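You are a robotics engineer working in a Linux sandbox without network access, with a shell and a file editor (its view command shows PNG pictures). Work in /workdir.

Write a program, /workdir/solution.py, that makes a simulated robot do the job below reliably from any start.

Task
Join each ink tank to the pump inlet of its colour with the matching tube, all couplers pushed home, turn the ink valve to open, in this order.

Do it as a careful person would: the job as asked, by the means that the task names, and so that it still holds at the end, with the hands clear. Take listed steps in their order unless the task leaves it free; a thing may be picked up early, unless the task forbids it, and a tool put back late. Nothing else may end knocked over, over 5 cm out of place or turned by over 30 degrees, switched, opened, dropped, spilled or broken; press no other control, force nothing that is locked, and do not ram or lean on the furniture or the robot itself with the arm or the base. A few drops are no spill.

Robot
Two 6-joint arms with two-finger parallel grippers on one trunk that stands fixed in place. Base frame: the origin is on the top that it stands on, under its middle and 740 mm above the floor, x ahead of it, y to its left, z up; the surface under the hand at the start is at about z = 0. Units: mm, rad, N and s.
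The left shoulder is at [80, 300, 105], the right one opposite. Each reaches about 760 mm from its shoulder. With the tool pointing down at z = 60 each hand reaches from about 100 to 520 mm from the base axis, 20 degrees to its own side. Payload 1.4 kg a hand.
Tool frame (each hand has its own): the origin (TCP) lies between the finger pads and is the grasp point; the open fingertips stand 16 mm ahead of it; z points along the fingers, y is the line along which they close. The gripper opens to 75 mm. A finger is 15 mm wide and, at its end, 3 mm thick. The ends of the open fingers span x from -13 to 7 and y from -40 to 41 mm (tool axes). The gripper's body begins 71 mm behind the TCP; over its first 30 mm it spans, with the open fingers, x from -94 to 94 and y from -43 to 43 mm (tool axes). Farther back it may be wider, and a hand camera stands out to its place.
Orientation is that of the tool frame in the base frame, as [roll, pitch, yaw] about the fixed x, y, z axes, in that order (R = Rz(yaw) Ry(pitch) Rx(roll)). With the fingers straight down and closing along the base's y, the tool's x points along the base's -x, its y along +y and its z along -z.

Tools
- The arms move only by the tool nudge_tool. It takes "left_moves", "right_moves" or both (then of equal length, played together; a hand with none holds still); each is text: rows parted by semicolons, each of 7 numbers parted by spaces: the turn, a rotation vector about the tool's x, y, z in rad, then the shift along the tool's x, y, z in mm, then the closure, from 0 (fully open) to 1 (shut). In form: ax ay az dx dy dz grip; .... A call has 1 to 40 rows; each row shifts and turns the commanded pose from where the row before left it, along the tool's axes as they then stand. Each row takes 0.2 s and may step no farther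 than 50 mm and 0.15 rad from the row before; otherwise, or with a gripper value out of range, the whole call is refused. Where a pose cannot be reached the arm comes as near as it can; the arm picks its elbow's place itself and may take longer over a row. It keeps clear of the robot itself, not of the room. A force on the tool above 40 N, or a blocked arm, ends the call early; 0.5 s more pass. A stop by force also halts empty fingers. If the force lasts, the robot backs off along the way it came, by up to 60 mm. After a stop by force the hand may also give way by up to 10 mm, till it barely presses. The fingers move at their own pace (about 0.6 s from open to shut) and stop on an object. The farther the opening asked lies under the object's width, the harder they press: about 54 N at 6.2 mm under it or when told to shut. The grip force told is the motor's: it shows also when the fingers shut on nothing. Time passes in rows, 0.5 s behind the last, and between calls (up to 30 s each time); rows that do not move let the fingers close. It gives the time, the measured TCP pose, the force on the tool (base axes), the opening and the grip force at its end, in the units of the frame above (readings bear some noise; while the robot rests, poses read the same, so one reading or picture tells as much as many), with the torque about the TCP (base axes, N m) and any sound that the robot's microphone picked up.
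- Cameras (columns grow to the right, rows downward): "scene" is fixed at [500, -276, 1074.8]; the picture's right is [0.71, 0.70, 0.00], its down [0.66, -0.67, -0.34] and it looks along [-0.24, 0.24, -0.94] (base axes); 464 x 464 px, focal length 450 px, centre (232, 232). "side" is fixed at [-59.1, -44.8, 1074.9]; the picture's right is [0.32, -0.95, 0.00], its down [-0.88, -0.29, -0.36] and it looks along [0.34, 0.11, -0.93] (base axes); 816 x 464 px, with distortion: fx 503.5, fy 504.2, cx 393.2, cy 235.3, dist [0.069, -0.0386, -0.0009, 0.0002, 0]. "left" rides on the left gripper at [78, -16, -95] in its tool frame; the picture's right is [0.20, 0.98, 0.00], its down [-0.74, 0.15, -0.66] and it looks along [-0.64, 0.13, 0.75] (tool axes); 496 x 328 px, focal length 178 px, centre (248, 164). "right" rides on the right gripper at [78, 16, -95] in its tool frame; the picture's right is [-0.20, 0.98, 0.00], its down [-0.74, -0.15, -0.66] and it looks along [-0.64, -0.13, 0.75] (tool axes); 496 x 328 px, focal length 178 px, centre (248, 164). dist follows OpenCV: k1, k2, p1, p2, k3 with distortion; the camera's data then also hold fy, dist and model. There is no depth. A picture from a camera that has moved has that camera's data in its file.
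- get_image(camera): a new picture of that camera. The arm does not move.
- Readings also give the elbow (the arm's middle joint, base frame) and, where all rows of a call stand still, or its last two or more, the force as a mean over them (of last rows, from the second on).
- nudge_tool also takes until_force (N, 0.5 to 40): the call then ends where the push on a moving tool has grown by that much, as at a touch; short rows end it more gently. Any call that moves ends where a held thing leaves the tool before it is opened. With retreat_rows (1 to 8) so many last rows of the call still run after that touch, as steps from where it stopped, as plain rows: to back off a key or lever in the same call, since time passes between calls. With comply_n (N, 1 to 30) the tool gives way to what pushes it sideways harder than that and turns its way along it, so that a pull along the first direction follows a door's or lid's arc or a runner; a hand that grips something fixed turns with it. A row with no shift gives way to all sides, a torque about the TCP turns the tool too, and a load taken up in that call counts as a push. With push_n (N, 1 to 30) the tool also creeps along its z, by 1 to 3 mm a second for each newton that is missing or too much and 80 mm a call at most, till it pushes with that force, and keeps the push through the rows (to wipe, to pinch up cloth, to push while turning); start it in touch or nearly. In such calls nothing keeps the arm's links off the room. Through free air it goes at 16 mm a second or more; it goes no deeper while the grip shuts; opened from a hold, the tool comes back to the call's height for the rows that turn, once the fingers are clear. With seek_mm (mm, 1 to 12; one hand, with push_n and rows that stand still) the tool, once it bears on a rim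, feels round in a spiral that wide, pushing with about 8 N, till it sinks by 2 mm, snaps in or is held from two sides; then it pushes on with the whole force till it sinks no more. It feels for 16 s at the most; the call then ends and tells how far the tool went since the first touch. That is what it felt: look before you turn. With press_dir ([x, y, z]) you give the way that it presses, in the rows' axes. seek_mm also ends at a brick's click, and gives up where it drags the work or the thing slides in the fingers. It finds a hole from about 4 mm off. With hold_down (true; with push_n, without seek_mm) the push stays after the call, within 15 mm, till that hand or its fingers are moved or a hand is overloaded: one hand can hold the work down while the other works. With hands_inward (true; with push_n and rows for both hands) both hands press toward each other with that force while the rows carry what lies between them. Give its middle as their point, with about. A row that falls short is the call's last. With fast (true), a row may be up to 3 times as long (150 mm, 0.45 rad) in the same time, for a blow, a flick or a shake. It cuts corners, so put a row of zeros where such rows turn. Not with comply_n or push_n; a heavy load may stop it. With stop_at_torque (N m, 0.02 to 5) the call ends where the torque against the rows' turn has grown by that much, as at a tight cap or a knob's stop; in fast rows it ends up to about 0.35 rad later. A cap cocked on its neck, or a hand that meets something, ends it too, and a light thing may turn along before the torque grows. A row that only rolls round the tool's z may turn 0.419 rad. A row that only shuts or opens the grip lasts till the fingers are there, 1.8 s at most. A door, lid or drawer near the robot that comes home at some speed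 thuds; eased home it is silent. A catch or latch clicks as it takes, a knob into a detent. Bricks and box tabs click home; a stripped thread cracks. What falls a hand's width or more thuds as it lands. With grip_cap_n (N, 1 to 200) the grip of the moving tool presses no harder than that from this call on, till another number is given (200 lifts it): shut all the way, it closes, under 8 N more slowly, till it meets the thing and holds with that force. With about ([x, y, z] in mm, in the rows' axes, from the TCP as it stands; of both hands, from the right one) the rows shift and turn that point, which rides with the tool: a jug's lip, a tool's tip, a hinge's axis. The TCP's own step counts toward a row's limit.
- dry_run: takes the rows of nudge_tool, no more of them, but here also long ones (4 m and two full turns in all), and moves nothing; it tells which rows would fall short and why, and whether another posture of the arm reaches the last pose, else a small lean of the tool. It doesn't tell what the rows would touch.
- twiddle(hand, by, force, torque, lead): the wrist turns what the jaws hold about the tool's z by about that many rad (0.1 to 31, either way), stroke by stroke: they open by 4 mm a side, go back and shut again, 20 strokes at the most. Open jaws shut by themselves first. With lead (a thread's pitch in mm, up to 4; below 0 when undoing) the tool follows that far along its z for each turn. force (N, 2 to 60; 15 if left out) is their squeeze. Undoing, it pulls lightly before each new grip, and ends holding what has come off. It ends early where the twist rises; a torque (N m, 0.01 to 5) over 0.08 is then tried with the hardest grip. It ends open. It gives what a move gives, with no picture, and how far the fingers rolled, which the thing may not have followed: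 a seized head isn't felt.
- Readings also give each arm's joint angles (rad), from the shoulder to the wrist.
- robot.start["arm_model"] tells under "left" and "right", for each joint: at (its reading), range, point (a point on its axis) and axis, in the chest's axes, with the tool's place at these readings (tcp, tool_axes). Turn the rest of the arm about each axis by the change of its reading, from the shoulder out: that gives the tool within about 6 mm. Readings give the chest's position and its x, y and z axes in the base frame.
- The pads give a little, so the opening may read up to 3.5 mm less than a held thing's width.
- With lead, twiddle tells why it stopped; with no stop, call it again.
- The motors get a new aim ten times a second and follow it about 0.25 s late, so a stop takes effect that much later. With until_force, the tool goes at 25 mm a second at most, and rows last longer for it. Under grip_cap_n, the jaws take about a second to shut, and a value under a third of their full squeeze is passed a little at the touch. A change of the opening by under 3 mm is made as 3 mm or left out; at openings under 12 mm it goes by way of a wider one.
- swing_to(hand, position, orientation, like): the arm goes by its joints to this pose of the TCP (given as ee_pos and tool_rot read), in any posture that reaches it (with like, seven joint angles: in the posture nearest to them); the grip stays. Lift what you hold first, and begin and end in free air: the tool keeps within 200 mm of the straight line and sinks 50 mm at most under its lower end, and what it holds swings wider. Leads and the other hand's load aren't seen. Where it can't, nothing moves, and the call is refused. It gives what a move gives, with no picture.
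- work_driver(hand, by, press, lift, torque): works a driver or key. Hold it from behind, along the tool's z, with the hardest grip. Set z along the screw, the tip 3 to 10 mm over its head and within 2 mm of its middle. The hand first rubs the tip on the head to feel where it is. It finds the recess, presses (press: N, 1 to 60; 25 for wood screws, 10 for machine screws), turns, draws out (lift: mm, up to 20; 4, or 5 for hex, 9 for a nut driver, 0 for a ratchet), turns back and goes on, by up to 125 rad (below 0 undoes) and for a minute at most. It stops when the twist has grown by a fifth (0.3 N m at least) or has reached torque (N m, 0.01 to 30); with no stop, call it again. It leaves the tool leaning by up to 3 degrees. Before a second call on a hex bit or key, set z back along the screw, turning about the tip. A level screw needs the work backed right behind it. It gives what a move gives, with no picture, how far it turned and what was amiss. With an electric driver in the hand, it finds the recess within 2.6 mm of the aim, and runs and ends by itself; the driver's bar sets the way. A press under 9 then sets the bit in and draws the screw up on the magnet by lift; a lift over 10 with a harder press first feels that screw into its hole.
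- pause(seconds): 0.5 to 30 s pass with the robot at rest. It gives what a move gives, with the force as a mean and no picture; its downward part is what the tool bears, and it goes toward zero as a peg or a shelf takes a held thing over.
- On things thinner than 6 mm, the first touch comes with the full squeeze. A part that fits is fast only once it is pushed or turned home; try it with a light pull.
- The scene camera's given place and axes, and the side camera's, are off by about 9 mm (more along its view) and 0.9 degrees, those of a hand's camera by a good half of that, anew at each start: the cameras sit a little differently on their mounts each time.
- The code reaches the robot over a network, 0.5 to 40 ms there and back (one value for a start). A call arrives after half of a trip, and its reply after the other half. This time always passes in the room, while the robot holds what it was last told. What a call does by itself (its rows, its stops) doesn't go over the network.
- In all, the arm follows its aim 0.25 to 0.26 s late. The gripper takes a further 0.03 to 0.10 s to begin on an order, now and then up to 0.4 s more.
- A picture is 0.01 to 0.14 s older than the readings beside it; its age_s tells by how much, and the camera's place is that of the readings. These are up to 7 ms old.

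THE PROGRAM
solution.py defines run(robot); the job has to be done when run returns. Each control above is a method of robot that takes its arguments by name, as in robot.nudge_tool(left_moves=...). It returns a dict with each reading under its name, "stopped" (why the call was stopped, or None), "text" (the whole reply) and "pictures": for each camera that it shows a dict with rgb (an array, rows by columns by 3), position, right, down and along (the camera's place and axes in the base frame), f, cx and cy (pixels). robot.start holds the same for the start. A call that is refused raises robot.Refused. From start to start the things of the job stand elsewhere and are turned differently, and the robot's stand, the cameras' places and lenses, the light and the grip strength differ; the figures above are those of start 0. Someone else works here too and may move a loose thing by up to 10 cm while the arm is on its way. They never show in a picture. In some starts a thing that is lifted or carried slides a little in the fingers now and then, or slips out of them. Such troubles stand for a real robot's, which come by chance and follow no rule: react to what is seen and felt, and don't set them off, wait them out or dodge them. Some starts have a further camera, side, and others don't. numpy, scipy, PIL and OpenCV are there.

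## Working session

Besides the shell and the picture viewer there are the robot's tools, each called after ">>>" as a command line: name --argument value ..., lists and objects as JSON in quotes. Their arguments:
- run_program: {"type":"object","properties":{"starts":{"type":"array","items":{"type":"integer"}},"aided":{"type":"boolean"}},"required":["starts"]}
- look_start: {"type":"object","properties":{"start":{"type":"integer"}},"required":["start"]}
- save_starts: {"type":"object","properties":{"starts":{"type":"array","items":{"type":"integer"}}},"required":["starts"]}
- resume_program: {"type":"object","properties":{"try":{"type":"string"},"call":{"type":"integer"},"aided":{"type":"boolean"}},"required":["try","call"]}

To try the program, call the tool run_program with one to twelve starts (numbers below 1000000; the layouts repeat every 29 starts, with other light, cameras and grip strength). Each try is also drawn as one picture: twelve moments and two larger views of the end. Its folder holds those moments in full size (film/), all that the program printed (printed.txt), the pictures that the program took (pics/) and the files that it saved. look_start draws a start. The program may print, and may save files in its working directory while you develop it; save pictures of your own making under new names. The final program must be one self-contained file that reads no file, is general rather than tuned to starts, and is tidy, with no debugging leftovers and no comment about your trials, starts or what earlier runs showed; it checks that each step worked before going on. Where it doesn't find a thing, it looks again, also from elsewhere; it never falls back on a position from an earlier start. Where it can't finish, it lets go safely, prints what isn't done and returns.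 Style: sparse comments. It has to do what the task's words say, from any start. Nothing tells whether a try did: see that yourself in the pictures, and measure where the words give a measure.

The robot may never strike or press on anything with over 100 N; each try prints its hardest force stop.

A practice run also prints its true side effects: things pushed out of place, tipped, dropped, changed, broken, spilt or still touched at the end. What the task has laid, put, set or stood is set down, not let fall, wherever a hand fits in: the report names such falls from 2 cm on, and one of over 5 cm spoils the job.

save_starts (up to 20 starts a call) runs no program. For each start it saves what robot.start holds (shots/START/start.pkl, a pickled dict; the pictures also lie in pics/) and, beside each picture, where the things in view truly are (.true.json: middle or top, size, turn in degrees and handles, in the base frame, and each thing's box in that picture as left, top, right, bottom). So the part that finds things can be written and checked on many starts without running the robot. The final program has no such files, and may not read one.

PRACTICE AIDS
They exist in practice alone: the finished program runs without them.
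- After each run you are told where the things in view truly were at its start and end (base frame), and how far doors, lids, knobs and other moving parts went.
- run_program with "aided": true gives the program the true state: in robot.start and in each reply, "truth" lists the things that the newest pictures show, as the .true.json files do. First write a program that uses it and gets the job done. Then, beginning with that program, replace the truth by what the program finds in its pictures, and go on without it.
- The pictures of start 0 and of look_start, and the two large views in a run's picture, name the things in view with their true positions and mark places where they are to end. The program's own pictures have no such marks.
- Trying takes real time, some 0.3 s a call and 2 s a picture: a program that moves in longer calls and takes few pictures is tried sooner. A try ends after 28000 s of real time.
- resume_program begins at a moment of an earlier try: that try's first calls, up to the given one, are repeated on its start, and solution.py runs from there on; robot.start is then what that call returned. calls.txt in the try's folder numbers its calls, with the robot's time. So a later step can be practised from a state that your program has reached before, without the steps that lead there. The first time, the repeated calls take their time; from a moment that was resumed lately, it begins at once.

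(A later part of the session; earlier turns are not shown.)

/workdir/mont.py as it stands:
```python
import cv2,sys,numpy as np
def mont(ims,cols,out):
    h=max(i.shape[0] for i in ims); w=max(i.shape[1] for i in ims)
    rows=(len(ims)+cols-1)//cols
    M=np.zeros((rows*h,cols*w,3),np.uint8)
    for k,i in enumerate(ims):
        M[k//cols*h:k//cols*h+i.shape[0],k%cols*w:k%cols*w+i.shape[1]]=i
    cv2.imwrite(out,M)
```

View /workdir/v/sc0.png

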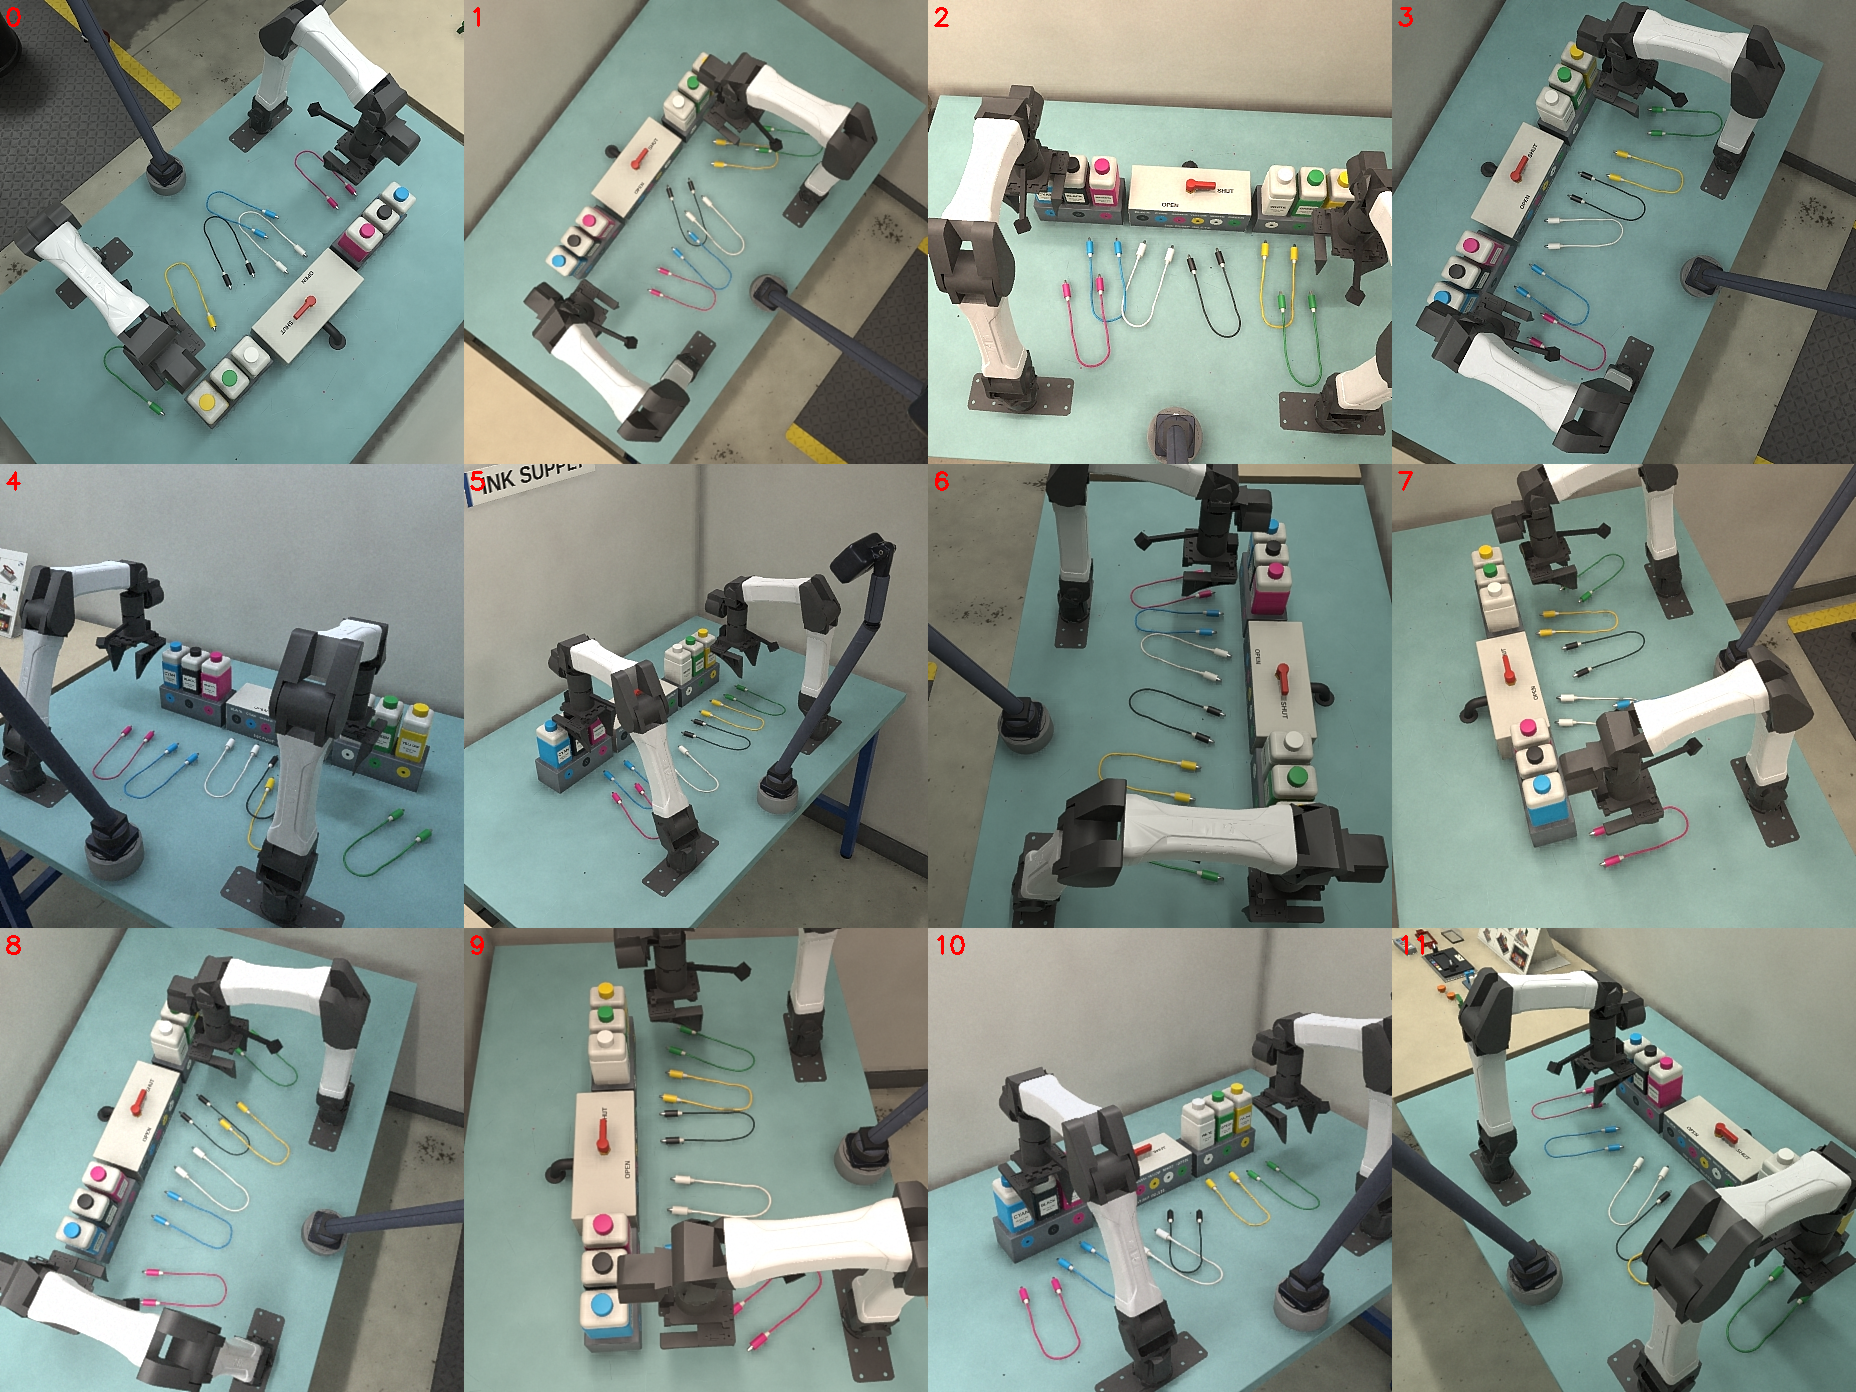

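View /workdir/v/a.png

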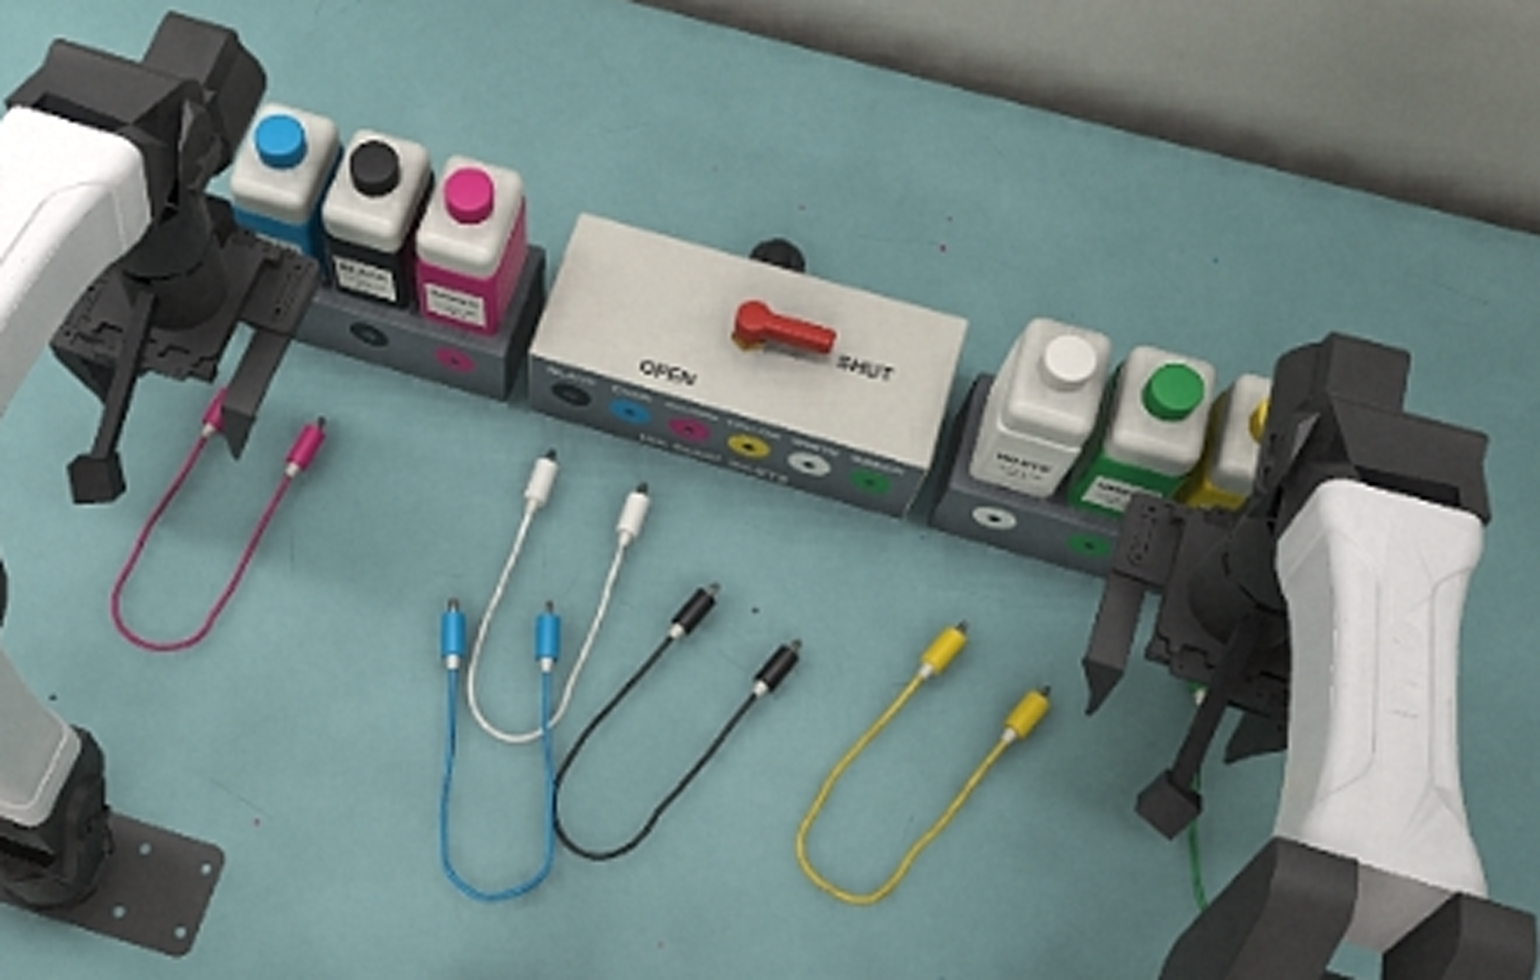

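```bash
cd /workdir; python3 - <<'E'
import json,glob,pickle
for s in range(29):
    seen={}
    for f in glob.glob(f'/workdir/shots/{s}/pics/*.true.json'):
        for t in json.load(open(f))['things']:
            if 'coupler' in t['name']: seen[(t['name'],tuple(t['centre']))]=t
    print(s,' '.join(f"{k[0][:2]}({k[1][0]:.0f},{k[1][1]:.0f},{k[1][2]:.0f}|{v['yaw']+90:.0f})" for k,v in sorted(seen.items(),key=lambda kv:-kv[0][1][1])))
for s in range(29):
    st=pickle.load(open(f'shots/{s}/start.pkl','rb'))
    p=st['pictures']
    print(s,[ (c,p[c]['position'].round().tolist(),p[c]['rgb'].shape[:2],p[c]['f'],'dist' in p[c]) for c in p if c in('scene','side')], p['left']['f'],p['right']['f'],p['left']['rgb'].shape, 'dist' in p['left'])
E
python3 -c "
from mont import *
ims=[]
for s in range(0,6):
  for c in ('left','right'):
    i=cv2.imread(f'shots/{s}/pics/000_{c}.png'); cv2.putText(i,str(s),(5,25),0,0.8,(0,0,255),2); ims.append(i)
mont(ims,4,f'v/a.png')
"
```

```text
0 ma(370,314,8|-8) ma(361,251,8|-8) cy(267,115,7|18) wh(386,94,8|-1) cy(284,57,8|15) wh(382,30,8|-1) bl(330,-27,8|-23) bl(310,-88,8|-22) ye(355,-185,8|-23) ye(329,-244,8|-23)
1 ma(253,188,8|15) ma(269,126,8|15) cy(269,61,8|-8) cy(260,-2,8|-8) wh(300,-44,8|-8) bl(389,-63,8|-35) wh(288,-106,8|-10) bl(351,-115,8|-35) ye(325,-211,8|31) ye(358,-266,8|31)
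2 ma(273,240,7|16) cy(374,203,8|9) ma(291,171,8|11) cy(377,141,8|12) wh(375,89,8|-15) wh(367,27,7|-13) bl(348,-22,8|18) bl(367,-83,8|18) ye(392,-182,8|-5) ye(386,-246,8|-5)
3 ma(289,314,8|-2) ma(287,251,8|-2) cy(374,223,8|-7) cy(366,159,8|-7) wh(356,91,8|28) wh(386,34,8|28) bl(361,-40,8|3) bl(365,-103,8|3) ye(299,-131,8|10) ye(309,-194,8|10)
4 ma(303,231,8|8) ma(312,168,8|8) cy(302,92,8|-8) cy(293,29,8|-8) wh(383,-21,8|6) wh(390,-85,8|6) bl(375,-140,8|1) ye(302,-165,8|8) bl(376,-204,7|1) ye(311,-229,8|8)
5 ma(311,250,8|-20) cy(384,203,8|-11) ma(290,190,8|-21) cy(372,140,8|-11) wh(316,64,8|-14) wh(300,2,8|-14) bl(333,-62,8|13) bl(347,-124,8|13) ye(356,-172,8|9) ye(366,-235,8|9)
6 ma(338,414,8|15) ma(355,352,8|15) cy(372,297,7|-2) cy(356,245,7|-1) wh(388,190,8|-20) wh(364,131,8|-22) bl(369,50,8|-22) bl(345,-10,8|-22) ye(318,-68,8|-10) ye(307,-130,8|-10)
7 ma(386,342,8|4) ma(391,278,8|4) cy(272,73,8|-4) wh(399,20,8|-16) cy(268,9,8|-4) wh(381,-41,8|-16) bl(332,-100,8|14) bl(337,-181,8|3) ye(386,-238,8|-9) ye(366,-294,8|-11)
8 ma(317,270,8|16) ma(335,208,8|16) cy(364,93,8|-7) cy(356,29,8|-7) wh(359,-30,8|-20) wh(337,-90,8|-20) bl(400,-167,8|-22) ye(301,-181,8|-23) bl(376,-226,8|-22) ye(276,-239,7|-24)
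9 ma(243,326,8|34) ma(279,273,8|34) cy(372,219,8|5) cy(377,155,8|5) wh(360,83,8|-8) wh(351,19,8|-8) bl(367,-69,8|0) bl(367,-133,8|0) ye(366,-171,8|-15) ye(350,-233,8|-15)
10 ma(342,400,8|-14) ma(327,338,8|-14) cy(368,295,8|14) cy(384,233,8|14) wh(307,145,8|13) wh(321,83,8|13) bl(358,33,7|-36) bl(319,-18,7|-39) ye(391,-113,8|-11) ye(379,-176,8|-11)
11 ma(388,422,8|-18) ma(368,361,8|-18) cy(347,263,8|-26) cy(319,206,8|-26) wh(336,131,8|27) wh(365,74,8|27) bl(323,18,7|11) bl(331,-44,7|9) ye(319,-101,8|-16) ye(315,-163,7|-13)
12 ma(276,298,8|-35) ma(240,246,8|-35) cy(350,224,8|19) cy(371,164,8|19) wh(308,65,8|-7) wh(300,1,8|-7) bl(350,-64,8|19) bl(370,-125,8|19) ye(290,-145,8|6) ye(297,-208,8|6)
13 ma(299,295,8|-8) ma(290,232,8|-8) cy(364,195,8|10) cy(375,132,8|10) wh(324,73,8|2) wh(326,9,8|2) bl(373,-37,8|2) bl(375,-101,8|2) ye(322,-186,8|33) ye(348,-219,7|34)
14 ma(324,333,8|1) ma(325,269,8|1) cy(294,190,8|-10) cy(283,127,8|-10) wh(381,102,8|-37) wh(343,51,8|-37) bl(340,-5,8|-14) bl(324,-69,8|-14) ye(411,-104,8|-29) ye(379,-160,8|-29)
15 ma(392,363,8|3) ma(395,299,8|3) cy(356,224,7|24) cy(371,166,7|24) wh(378,72,7|-14) wh(362,12,7|-20) bl(364,-59,8|-11) bl(351,-121,8|-11) ye(324,-165,8|-2) ye(322,-229,8|-2)
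16 ma(239,146,8|6) ma(246,83,8|6) cy(245,14,8|20) wh(402,13,8|-25) wh(374,-45,7|-25) cy(267,-46,8|20) bl(331,-149,8|-14) bl(315,-211,8|-14) ye(369,-270,8|-8) ye(359,-333,8|-8)
17 ma(317,317,8|-27) ma(288,261,8|-27) cy(339,207,8|7) cy(346,143,8|7) wh(339,60,8|9) wh(349,-4,8|9) bl(322,-56,8|-2) bl(320,-120,8|-2) ye(394,-148,8|-6) ye(388,-212,8|-6)
18 ma(273,299,8|-30) ma(241,243,8|-30) cy(329,183,8|29) cy(358,126,8|31) wh(312,83,7|10) wh(323,18,8|10) bl(381,-52,8|-29) bl(351,-108,8|-29) ye(359,-173,8|13) ye(373,-235,8|13)
19 ma(359,386,8|-2) ma(357,322,8|-2) cy(384,199,8|-9) cy(374,136,8|-9) wh(337,76,8|4) wh(342,12,8|4) bl(331,-32,8|16) bl(349,-93,8|16) ye(329,-167,8|9) ye(339,-230,8|9)
20 ma(277,303,8|-26) ma(249,245,8|-26) cy(323,239,8|-5) cy(317,175,8|-5) wh(342,95,8|16) wh(360,34,8|16) bl(368,-23,8|4) bl(373,-87,8|4) ye(282,-167,8|31) ye(315,-222,8|31)
21 ma(341,347,8|36) ma(379,295,8|36) cy(306,209,8|8) cy(315,145,8|8) wh(328,62,8|-21) wh(305,3,8|-21) bl(317,-50,8|-5) bl(312,-113,8|-5) ye(377,-149,8|3) ye(380,-213,8|3)
22 ma(302,318,8|-38) ma(263,267,8|-38) cy(344,201,8|-9) cy(334,138,8|-9) wh(366,81,8|20) wh(388,21,8|20) bl(385,-60,8|7) bl(392,-124,8|7) ye(357,-190,8|-7) ye(350,-253,8|-7)
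23 ma(338,347,8|25) ma(365,289,8|25) cy(262,177,8|24) cy(288,119,8|24) wh(363,104,8|25) wh(390,46,8|25) bl(335,-20,8|31) bl(368,-75,8|31) ye(309,-131,7|-9) ye(298,-193,7|-10)
24 ma(286,394,8|33) ma(321,341,8|33) cy(318,248,8|-1) cy(317,185,8|-1) wh(388,138,8|-14) wh(373,75,8|-14) bl(362,29,8|17) bl(381,-32,8|17) ye(366,-88,7|15) ye(381,-150,7|12)
25 ma(329,271,8|9) ma(339,208,8|9) cy(323,126,8|-23) cy(299,67,8|-23) wh(306,9,8|12) bl(375,2,7|18) wh(320,-54,8|12) bl(394,-59,7|18) ye(354,-235,8|-31) ye(321,-289,8|-31)
26 ma(354,351,8|10) ma(365,288,8|10) cy(364,185,8|-11) cy(352,122,8|-11) wh(343,62,8|21) wh(366,2,8|21) bl(314,-49,8|21) bl(337,-108,8|21) ye(301,-185,8|22) ye(325,-244,8|22)
27 ma(294,355,7|17) ma(311,306,8|17) cy(370,213,8|-27) cy(341,156,8|-27) wh(389,63,8|-32) wh(355,9,8|-32) bl(321,-67,8|0) bl(321,-131,8|0) ye(318,-184,8|-8) ye(309,-247,8|-8)
28 ma(372,415,8|14) ma(387,353,8|14) cy(276,235,8|10) cy(287,172,8|10) wh(362,139,8|21) wh(386,80,8|22) bl(378,3,8|-9) bl(367,-60,8|-10) ye(356,-142,8|15) ye(373,-204,8|15)
0 [('scene', [500.0, -276.0, 1075.0], (464, 464), 449.6, False), ('side', [-59.0, -45.0, 1075.0], (464, 816), 503.5, True)] 177.5 177.5 (328, 496, 3) False
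1 [('scene', [220.0, 21.0, 1105.0], (464, 464), 385.4, False), ('side', [542.0, 835.0, 1035.0], (464, 816), 619.4, True)] 177.5 177.5 (328, 496, 3) False
2 [('scene', [-51.0, 28.0, 1003.0], (464, 464), 494.3, False), ('side', [476.0, -241.0, 1003.0], (464, 816), 474.4, True)] 177.5 177.5 (328, 496, 3) False
3 [('scene', [159.0, 126.0, 1080.0], (464, 464), 435.4, False), ('side', [205.0, -474.0, 1358.0], (464, 816), 619.4, True)] 177.5 177.5 (328, 496, 3) False
4 [('scene', [-396.0, -472.0, 709.0], (464, 464), 462.4, False), ('side', [244.0, -317.0, 1467.0], (464, 816), 619.4, True)] 177.5 177.5 (328, 496, 3) False
5 [('scene', [-555.0, 1051.0, 1100.0], (464, 464), 637.4, False), ('side', [245.0, -85.0, 1092.0], (464, 816), 466.6, True)] 177.5 177.5 (328, 496, 3) False
6 [('scene', [281.0, -434.0, 945.0], (464, 464), 531.1, False), ('side', [21.0, 453.0, 1362.0], (464, 816), 619.4, True)] 177.5 177.5 (328, 496, 3) False
7 [('scene', [488.0, 759.0, 1171.0], (464, 464), 637.4, False), ('side', [197.0, 82.0, 1118.0], (464, 816), 478.9, True)] 177.5 177.5 (328, 496, 3) False
8 [('scene', [126.0, 227.0, 1052.0], (464, 464), 460.2, False), ('side', [524.0, -317.0, 1053.0], (464, 816), 449.9, True)] 177.5 177.5 (328, 496, 3) False
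9 [('scene', [370.0, 484.0, 942.0], (464, 464), 540.1, False), ('side', [88.0, -70.0, 1084.0], (464, 816), 492.9, True)] 177.5 177.5 (328, 496, 3) False
10 [('scene', [-501.0, 689.0, 934.0], (464, 464), 637.4, False), ('side', [194.0, -119.0, 1082.0], (464, 816), 502.8, True)] 177.5 177.5 (328, 496, 3) False
11 [('scene', [-116.0, -486.0, 852.0], (464, 464), 496.6, False), ('side', [524.0, -54.0, 1099.0], (464, 816), 619.4, True)] 177.5 177.5 (328, 496, 3) False
12 [('scene', [373.0, -284.0, 1094.0], (464, 464), 437.0, False), ('side', [-100.0, -47.0, 1431.0], (464, 816), 619.4, True)] 177.5 177.5 (328, 496, 3) False
13 [('scene', [190.0, 138.0, 1079.0], (464, 464), 412.0, False), ('side', [-491.0, 1294.0, 744.0], (464, 816), 619.4, True)] 177.5 177.5 (328, 496, 3) False
14 [('scene', [-50.0, -1.0, 1047.0], (464, 464), 513.5, False), ('side', [286.0, 434.0, 1372.0], (464, 816), 619.4, True)] 177.5 177.5 (328, 496, 3) False
15 [('scene', [126.0, 130.0, 1097.0], (464, 464), 474.8, False), ('side', [-923.0, 1604.0, 982.0], (464, 816), 619.4, True)] 177.5 177.5 (328, 496, 3) False
16 [('scene', [-392.0, -530.0, 666.0], (464, 464), 470.9, False), ('side', [451.0, -195.0, 1113.0], (464, 816), 476.8, True)] 177.5 177.5 (328, 496, 3) False
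17 [('scene', [160.0, 48.0, 1092.0], (464, 464), 454.0, False), ('side', [-476.0, 925.0, 426.0], (464, 816), 619.4, True)] 177.5 177.5 (328, 496, 3) False
18 [('scene', [85.0, 28.0, 1098.0], (464, 464), 540.8, False), ('side', [-248.0, 1486.0, 498.0], (464, 816), 619.4, True)] 177.5 177.5 (328, 496, 3) False
19 [('scene', [105.0, -39.0, 1100.0], (464, 464), 491.0, False), ('side', [310.0, 2129.0, 556.0], (464, 816), 619.4, True)] 177.5 177.5 (328, 496, 3) False
20 [('scene', [388.0, 73.0, 1098.0], (464, 464), 470.5, False), ('side', [73.0, -442.0, 1378.0], (464, 816), 619.4, True)] 177.5 177.5 (328, 496, 3) False
21 [('scene', [-846.0, 1509.0, 1255.0], (464, 464), 637.4, False), ('side', [-8.0, 92.0, 1085.0], (464, 816), 454.1, True)] 177.5 177.5 (328, 496, 3) False
22 [('scene', [418.0, 563.0, 897.0], (464, 464), 528.5, False), ('side', [114.0, -44.0, 1111.0], (464, 816), 465.9, True)] 177.5 177.5 (328, 496, 3) False
23 [('scene', [-197.0, -571.0, 1212.0], (464, 464), 637.4, False), ('side', [112.0, 29.0, 1097.0], (464, 816), 501.3, True)] 177.5 177.5 (328, 496, 3) False
24 [('scene', [63.0, -409.0, 935.0], (464, 464), 536.1, False), ('side', [504.0, 48.0, 1070.0], (464, 816), 614.1, True)] 177.5 177.5 (328, 496, 3) False
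25 [('scene', [190.0, -406.0, 1041.0], (464, 464), 495.1, False), ('side', [87.0, 224.0, 1040.0], (464, 816), 420.9, True)] 177.5 177.5 (328, 496, 3) False
26 [('scene', [508.0, 598.0, 835.0], (464, 464), 498.8, False), ('side', [160.0, -42.0, 1110.0], (464, 816), 558.5, True)] 177.5 177.5 (328, 496, 3) False
27 [('scene', [152.0, 28.0, 1135.0], (464, 464), 519.3, False), ('side', [62.0, 915.0, 1056.0], (464, 816), 619.4, True)] 177.5 177.5 (328, 496, 3) False
28 [('scene', [70.0, -62.0, 1102.0], (464, 464), 524.7, False), ('side', [220.0, 492.0, 1398.0], (464, 816), 619.4, True)] 177.5 177.5 (328, 496, 3) False
```

View /workdir/v/a.png

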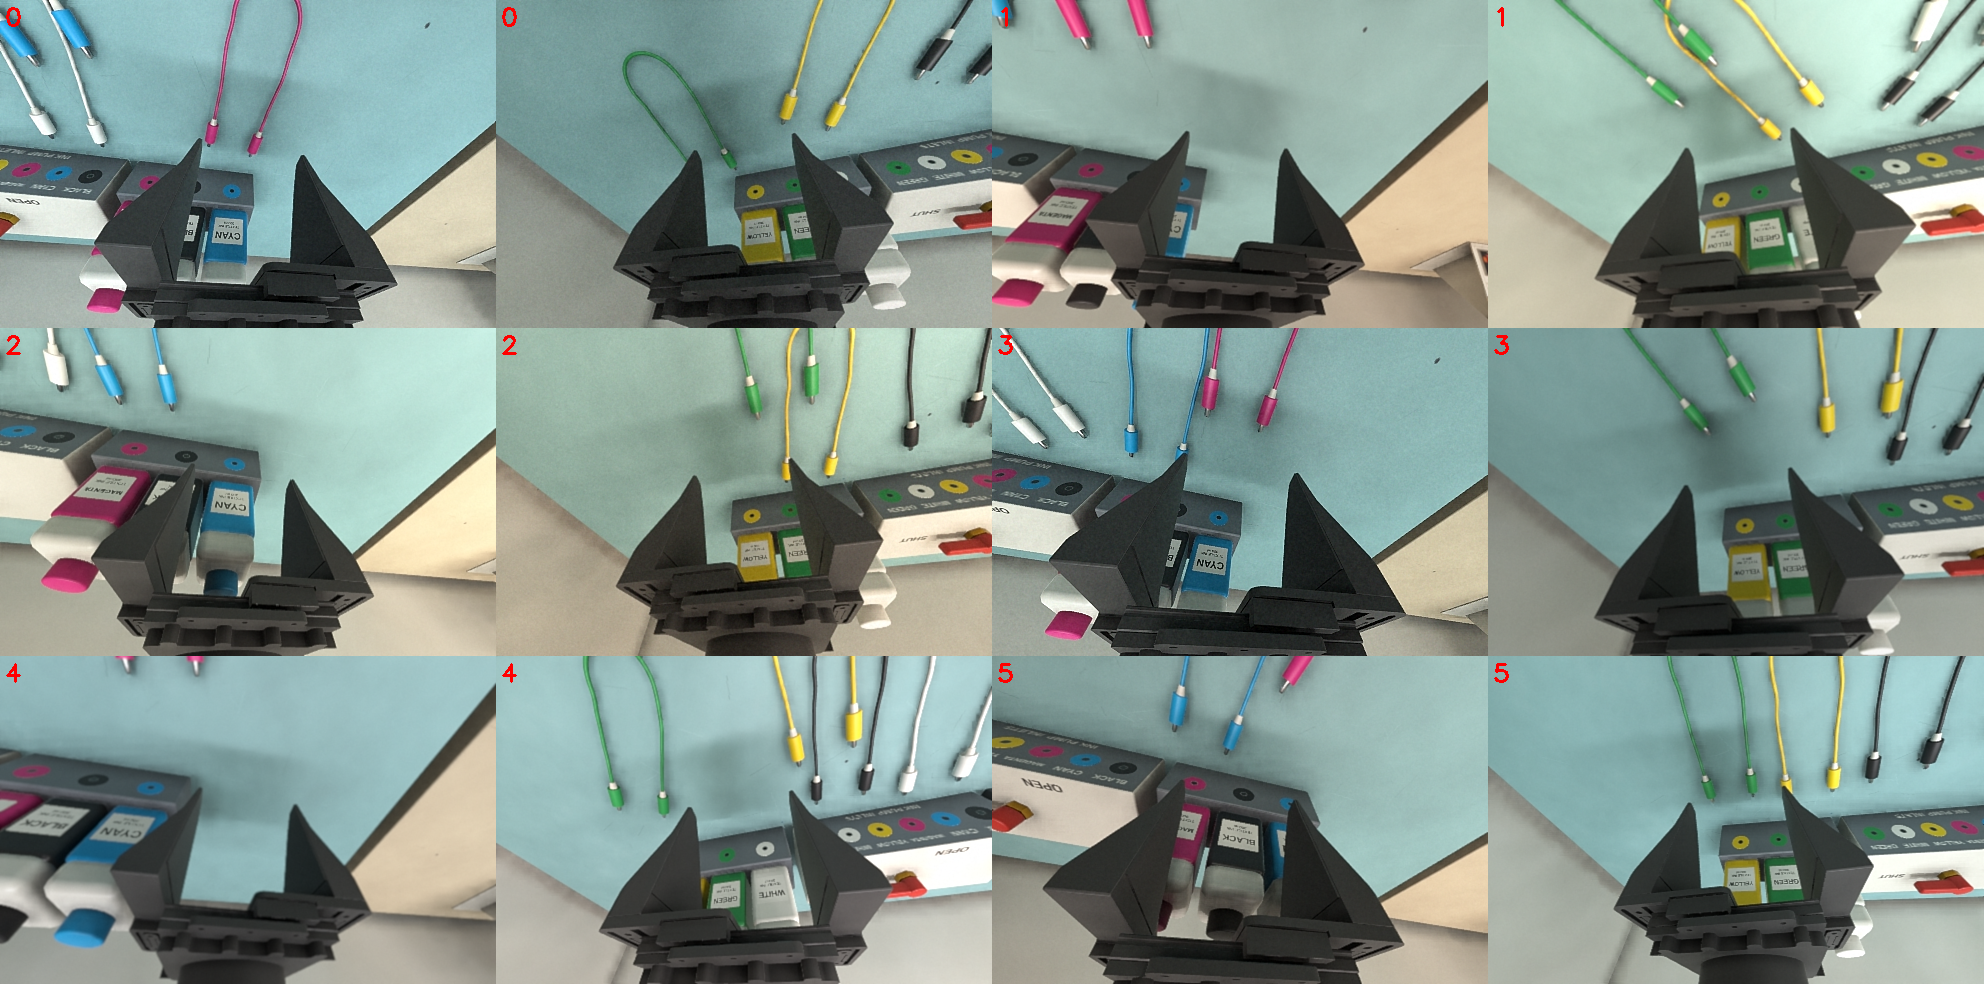

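```bash
cd /workdir; python3 - <<'E'
import pickle,numpy as np
from scipy.spatial.transform import Rotation as Ro
np.set_printoptions(precision=3,suppress=True)
for s in range(8):
    st=pickle.load(open(f'shots/{s}/start.pkl','rb'))
    for h in('left','right'):
        R=Ro.from_euler('xyz',st[h+'_tool_rot']).as_matrix(); p=np.array(st[h+'_ee_pos']); c=st['pictures'][h]
        print(s,h,R.T@(c['position']-p),R.T@c['right'],R.T@c['along'],c['f'],c['cx'],c['cy'])
E
cat shots/0/pics/000_left.true.json | head -c 600
cat > solution.py <<'E'
import numpy as np, pickle, time
from scipy.spatial.transform import Rotation as Ro
def pose(r,h): return Ro.from_euler('xyz',r[h+'_tool_rot']).as_matrix(), np.array(r[h+'_ee_pos'],float)
def ori(yaw,tilt):
    return Ro.from_euler('z',yaw,degrees=True).as_matrix()@Ro.from_euler('y',-tilt,degrees=True).as_matrix()@np.diag([-1.,1,-1])
def run(robot):
    log=[]
    cmd={h:pose(robot.start,h) for h in('left','right')}
    def go(h,R,p,g=0):
        R0,p0=cmd[h]; p=np.array(p,float)
        rv=Ro.from_matrix(R0.T@R).as_rotvec()
        n=int(max(1,np.ceil(np.linalg.norm(rv)/0.12),np.ceil(np.linalg.norm(p-p0)/35)))
        rows=[]
        for i in range(n):
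            Ri=R0@Ro.from_rotvec(rv*i/n).as_matrix()
            d=Ri.T@(p-p0)/n
            rows.append(' '.join(f'{v:.5f}' for v in [*(rv/n),*d,g]))
        t=time.time()
        r=robot.nudge_tool(**{h+'_moves':';'.join(rows)})
        cmd[h]=(R,p)
        Rm,pm=pose(r,h)
        print(h,'cmd',p,'got',pm,'rot err',np.degrees(Ro.from_matrix(Rm@R.T).as_rotvec()).round(2),r['stopped'],list(r.get('pictures',{})),round(time.time()-t,2),r['t'])
        return r
    def snap(c):
        t=time.time()
        r=robot.get_image(camera=c); log.append((c,r)); print('snap',c,round(time.time()-t,2),list(r))
        return r
    r=go('left',ori(0,0),[280,200,220]); print(r['text'])
    r=snap('left'); print(r['text'])
    go('left',ori(0,-20),[280,100,200]); snap('left')
    go('left',ori(0,20),[330,100,120]); snap('left')
    go('left',ori(0,30),[350,0,90]); snap('left'); snap('side'); snap('scene')
    go('left',ori(0,30),[380,50,70],0.8); snap('left')
    go('left',ori(0,30),[380,200,70],1); snap('left'); snap('side')
    go('right',ori(0,30),[380,-200,70],0.5); snap('right')
    go('right',ori(0,30),[380,-50,70],0); snap('right')
    go('right',ori(80,30),[350,-50,90],0); snap('right')
    pickle.dump(log,open('log.pkl','wb'))
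E
```

```text
0 left [ 78.777 -16.223 -96.294] [0.201 0.98  0.   ] [-0.645  0.132  0.753] 177.5 248.0 164.0
0 right [ 77.797  16.178 -95.816] [-0.205  0.979  0.   ] [-0.644 -0.135  0.753] 177.5 248.0 164.0
1 left [ 78.174 -16.391 -95.933] [0.201 0.98  0.   ] [-0.642  0.132  0.755] 177.5 248.0 164.0
1 right [ 77.933  15.947 -95.621] [-0.203  0.979  0.001] [-0.643 -0.134  0.754] 177.5 248.0 164.0
2 left [ 78.634 -16.006 -95.641] [ 0.203  0.979 -0.002] [-0.642  0.134  0.754] 177.5 248.0 164.0
2 right [ 77.755  16.015 -95.8  ] [-0.202  0.979 -0.   ] [-0.643 -0.133  0.755] 177.5 248.0 164.0
3 left [ 78.159 -15.302 -96.016] [0.202 0.979 0.001] [-0.642  0.131  0.756] 177.5 248.0 164.0
3 right [ 77.884  15.96  -95.807] [-0.203  0.979  0.002] [-0.642 -0.134  0.755] 177.5 248.0 164.0
4 left [ 77.655 -15.369 -96.191] [0.201 0.98  0.   ] [-0.643  0.132  0.755] 177.5 248.0 164.0
4 right [ 78.124  15.96  -96.198] [-0.205  0.979 -0.   ] [-0.642 -0.134  0.755] 177.5 248.0 164.0
5 left [ 77.29  -16.12  -95.753] [ 0.203  0.979 -0.002] [-0.643  0.134  0.754] 177.5 248.0 164.0
5 right [ 76.54   15.817 -93.622] [-0.203  0.979 -0.001] [-0.643 -0.133  0.754] 177.5 248.0 164.0
6 left [ 77.378 -16.322 -95.52 ] [0.203 0.979 0.002] [-0.643  0.132  0.754] 177.5 248.0 164.0
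6 right [ 77.819  16.32  -95.729] [-0.203  0.979  0.001] [-0.643 -0.134  0.754] 177.5 248.0 164.0
7 left [ 77.332 -16.049 -95.76 ] [ 0.203  0.979 -0.001] [-0.643  0.134  0.754] 177.5 248.0 164.0
7 right [ 77.99   16.07  -95.678] [-0.203  0.979 -0.   ] [-0.643 -0.133  0.755] 177.5 248.0 164.0
{"time_s": 0.0, "things": [{"name": "magenta ink tube", "centre": [266.0, 296.0, 3.0], "corners": [[349.0, 317.0, 7.0], [214.0, 327.0, 2.0], [209.0, 277.0, 2.0], [340.0, 254.0, 7.0]], "top_z": 7.0, "box": [213, 0, 302, 132]}, {"name": "magenta coupler", "centre": [370.0, 314.0, 8.0], "size": [15.0, 15.0, 47.0], "yaw": -98.0, "tilt": 90, "foot_top_z": [0.0, 15.0], "box": [247, 130, 263, 157]}, {"name": "magenta coupler", "centre": [361.0, 251.0, 8.0], "size": [15.0, 15.0, 47.0], "yaw": -98.0, "tilt": 90, "foot_top_z": [0.0, 15.0], "box": [205, 118, 219, 147]}, {"name": "cyan ink tube", "centre"
```

>>> run_program --starts '[0]' --aided true

```text
start 0: the program ran to its end; ended at 14 s after 21 calls; force stops 0; side effects: none; picture: runs/004_start0/film.png
truly, at the start (base frame, mm): magenta ink tube middle [266.0, 296.0, 3.0]; magenta coupler middle [370.0, 314.0, 8.0], turned -98.0 degrees; magenta coupler middle [361.0, 251.0, 8.0], turned -98.0 degrees; cyan ink tube middle [180.0, 56.0, 4.0]; cyan coupler middle [267.0, 115.0, 7.0], turned -72.0 degrees; cyan coupler middle [284.0, 57.0, 8.0], turned -75.0 degrees; white ink tube middle [283.0, 65.0, 3.0]; white coupler middle [386.0, 94.0, 8.0], turned -91.0 degrees; white coupler middle [382.0, 30.0, 8.0], turned -91.0 degrees; black ink tube middle [226.0, -20.0, 3.0]; black coupler middle [330.0, -27.0, 8.0], turned -113.0 degrees; black coupler middle [310.0, -88.0, 8.0], turned -112.0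 degrees; yellow ink tube middle [249.0, -174.0, 3.0]; yellow coupler middle [355.0, -185.0, 8.0], turned -113.0 degrees; yellow coupler middle [329.0, -244.0, 8.0], turned -113.0 degrees; green ink tube middle [297.0, -389.0, 3.0]
truly, at the end (base frame, mm): magenta ink tube middle [266.0, 296.0, 3.0]; magenta coupler middle [370.0, 314.0, 8.0], turned -98.0 degrees; magenta coupler middle [361.0, 251.0, 8.0], turned -98.0 degrees; cyan ink tube middle [180.0, 56.0, 4.0]; cyan coupler middle [267.0, 115.0, 7.0], turned -72.0 degrees; cyan coupler middle [284.0, 57.0, 8.0], turned -75.0 degrees; white ink tube middle [283.0, 65.0, 3.0]; white coupler middle [386.0, 94.0, 8.0], turned -91.0 degrees; white coupler middle [382.0, 30.0, 8.0], turned -91.0 degrees; black ink tube middle [226.0, -20.0, 3.0]; black coupler middle [330.0, -27.0, 8.0], turned -113.0 degrees; black coupler middle [310.0, -88.0, 8.0], turned -112.0 degrees; yellow ink tube middle [249.0, -174.0, 3.0]; yellow coupler middle [355.0, -185.0, 8.0], turned -113.0 degrees; yellow coupler middle [329.0, -244.0, 8.0], turned -113.0 degrees; green ink tube middle [297.0, -389.0, 3.0]
.97  0.04] None [] 1.01 1.2
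t: 1.2
left_ee_pos: [291.8, 244.9, 173.7]
left_tool_rot: [-3.136, -0.017, -3.141]
left_wrist_force: [0.7, 0.2, 0.1]
left_ft_torque: [0.01, -0.02, -0.01]
left_opening: 75.0
left_finger_force: 0.0
left_joint angles: [0.192, 0.065, 0.0, 1.569, 1.525, 1.562, 0.192]
left_elbow: [95.9, 293.0, 368.0]
left hand out of reach, approached as far as the arm can: row 3 (row 3: joint 4 at its end (1 is at the shoulder); short by 29.0 mm and 0.0 rad)
right_ee_pos: [305.7, -296.5, 125.5]
right_tool_rot: [3.134, -0.023, -3.133]
right_wrist_force: [-0.2, -0.1, 0.1]
right_ft_torque: [0.03, 0.04, 0.02]
right_opening: 75.0
right_finger_force: 0.1
right_joint angles: [0.009, 0.087, 0.0, 1.737, 1.34, 1.564, 0.0]
right_elbow: [103.0, -300.1, 368.0]
left joints allow a turn about the tool's z of: [1.92, -1.571]
chest position: [-0.0, -0.1, 105.1]
chest axes: [[1.0, 0.0, 0.0], [0.0, 1.0, 0.0], [0.0, 0.0, 1.0]]
snap left 0.7 ['stopped', 'text', 'taken', 'truth', 'pictures']
taken
left cmd [280. 100. 200.] got [291.  241.9 174.6] rot err [ -0.11 -19.03  -0.07] None [] 0.68 1.9
snap left 0.52 ['stopped', 'text', 'taken', 'truth', 'pictures']
left cmd [330. 100. 120.] got [364.8 241.7 117.4] rot err [ -0.35 -19.19   0.24] None [] 1.34 3.7
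snap left 0.67 ['stopped', 'text', 'taken', 'truth', 'pictures']
left cmd [350.   0.  90.] got [391.2 144.7  94.4] rot err [  0.03 -18.7    0.11] None [] 1.22 5.1
snap left 0.89 ['stopped', 'text', 'taken', 'truth', 'pictures']
snap side 1.07 ['stopped', 'text', 'taken', 'truth', 'pictures']
snap scene 0.51 ['stopped', 'text', 'taken', 'truth', 'pictures']
left cmd [380.  50.  70.] got [428.4 189.2  91.8] rot err [ -0.62 -19.91  -0.2 ] None [] 0.99 6.6
snap left 0.44 ['stopped', 'text', 'taken', 'truth', 'pictures']
left cmd [380. 200.  70.] got [427.1 337.   84. ] rot err [ -1.44 -19.11  -0.23] None [] 1.33 8.2
snap left 0.58 ['stopped', 'text', 'taken', 'truth', 'pictures']
snap side 1.04 ['stopped', 'text', 'taken', 'truth', 'pictures']
right cmd [ 380. -200.   70.] got [ 380.5 -199.9   69.9] rot err [-0.03  0.38  0.48] None [] 1.04 9.8
snap right 0.59 ['stopped', 'text', 'taken', 'truth', 'pictures']
right cmd [380. -50.  70.] got [379.4 -49.8  71.3] rot err [ 0.33 -0.31  0.4 ] None [] 1.4 11.4
snap right 0.84 ['stopped', 'text', 'taken', 'truth', 'pictures']
right cmd [350. -50.  90.] got [349.1 -49.8  91. ] rot err [-0.03 -0.63 -0.34] None [] 2.05 14.4
snap right 1.06 ['stopped', 'text', 'taken', 'truth', 'pictures']
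```

```bash
cd /workdir; ls runs/004_start0 runs/004_start0/*/; cat runs/004_start0/calls.txt | cut -c1-200 | head -8; python3 -c "
from mont import *
import glob
fs=sorted(glob.glob('runs/004_start0/pics/*_left.png')+glob.glob('runs/004_start0/pics/*_right.png'))[2:]
print(fs)
mont([cv2.imread(f) for f in fs],3,'v/a.png')
"
```

```text
runs/004_start0:
calls.txt
film
film.png
log.pkl
pics
printed.txt
solution.py

runs/004_start0/film/:
00_0s.png
01_0s.png
02_5s.png
03_5s.png
04_5s.png
05_5s.png
06_5s.png
07_11s.png
08_11s.png
09_11s.png
10_14s.png
11_14s.png

runs/004_start0/pics/:
000_left.json
000_left.png
000_right.json
000_right.png
000_scene.json
000_scene.png
000_side.json
000_side.png
002_left.json
002_left.png
004_left.json
004_left.png
006_left.json
006_left.png
009_left.json
009_left.png
010_side.json
010_side.png
011_scene.json
011_scene.png
013_left.json
013_left.png
015_left.json
015_left.png
016_side.json
016_side.png
018_right.json
018_right.png
021_right.json
021_right.png
023_right.json
023_right.png
1 1.2 s nudge_tool
2 1.2 s get_image
3 1.9 s nudge_tool
4 2.0 s get_image
5 3.7 s nudge_tool
6 3.7 s get_image
7 5.1 s nudge_tool
8 5.1 s get_image
['runs/004_start0/pics/002_left.png', 'runs/004_start0/pics/004_left.png', 'runs/004_start0/pics/006_left.png', 'runs/004_start0/pics/009_left.png', 'runs/004_start0/pics/013_left.png', 'runs/004_start0/pics/015_left.png', 'runs/004_start0/pics/018_right.png', 'runs/004_start0/pics/021_right.png', 'runs/004_start0/pics/023_right.png']
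```

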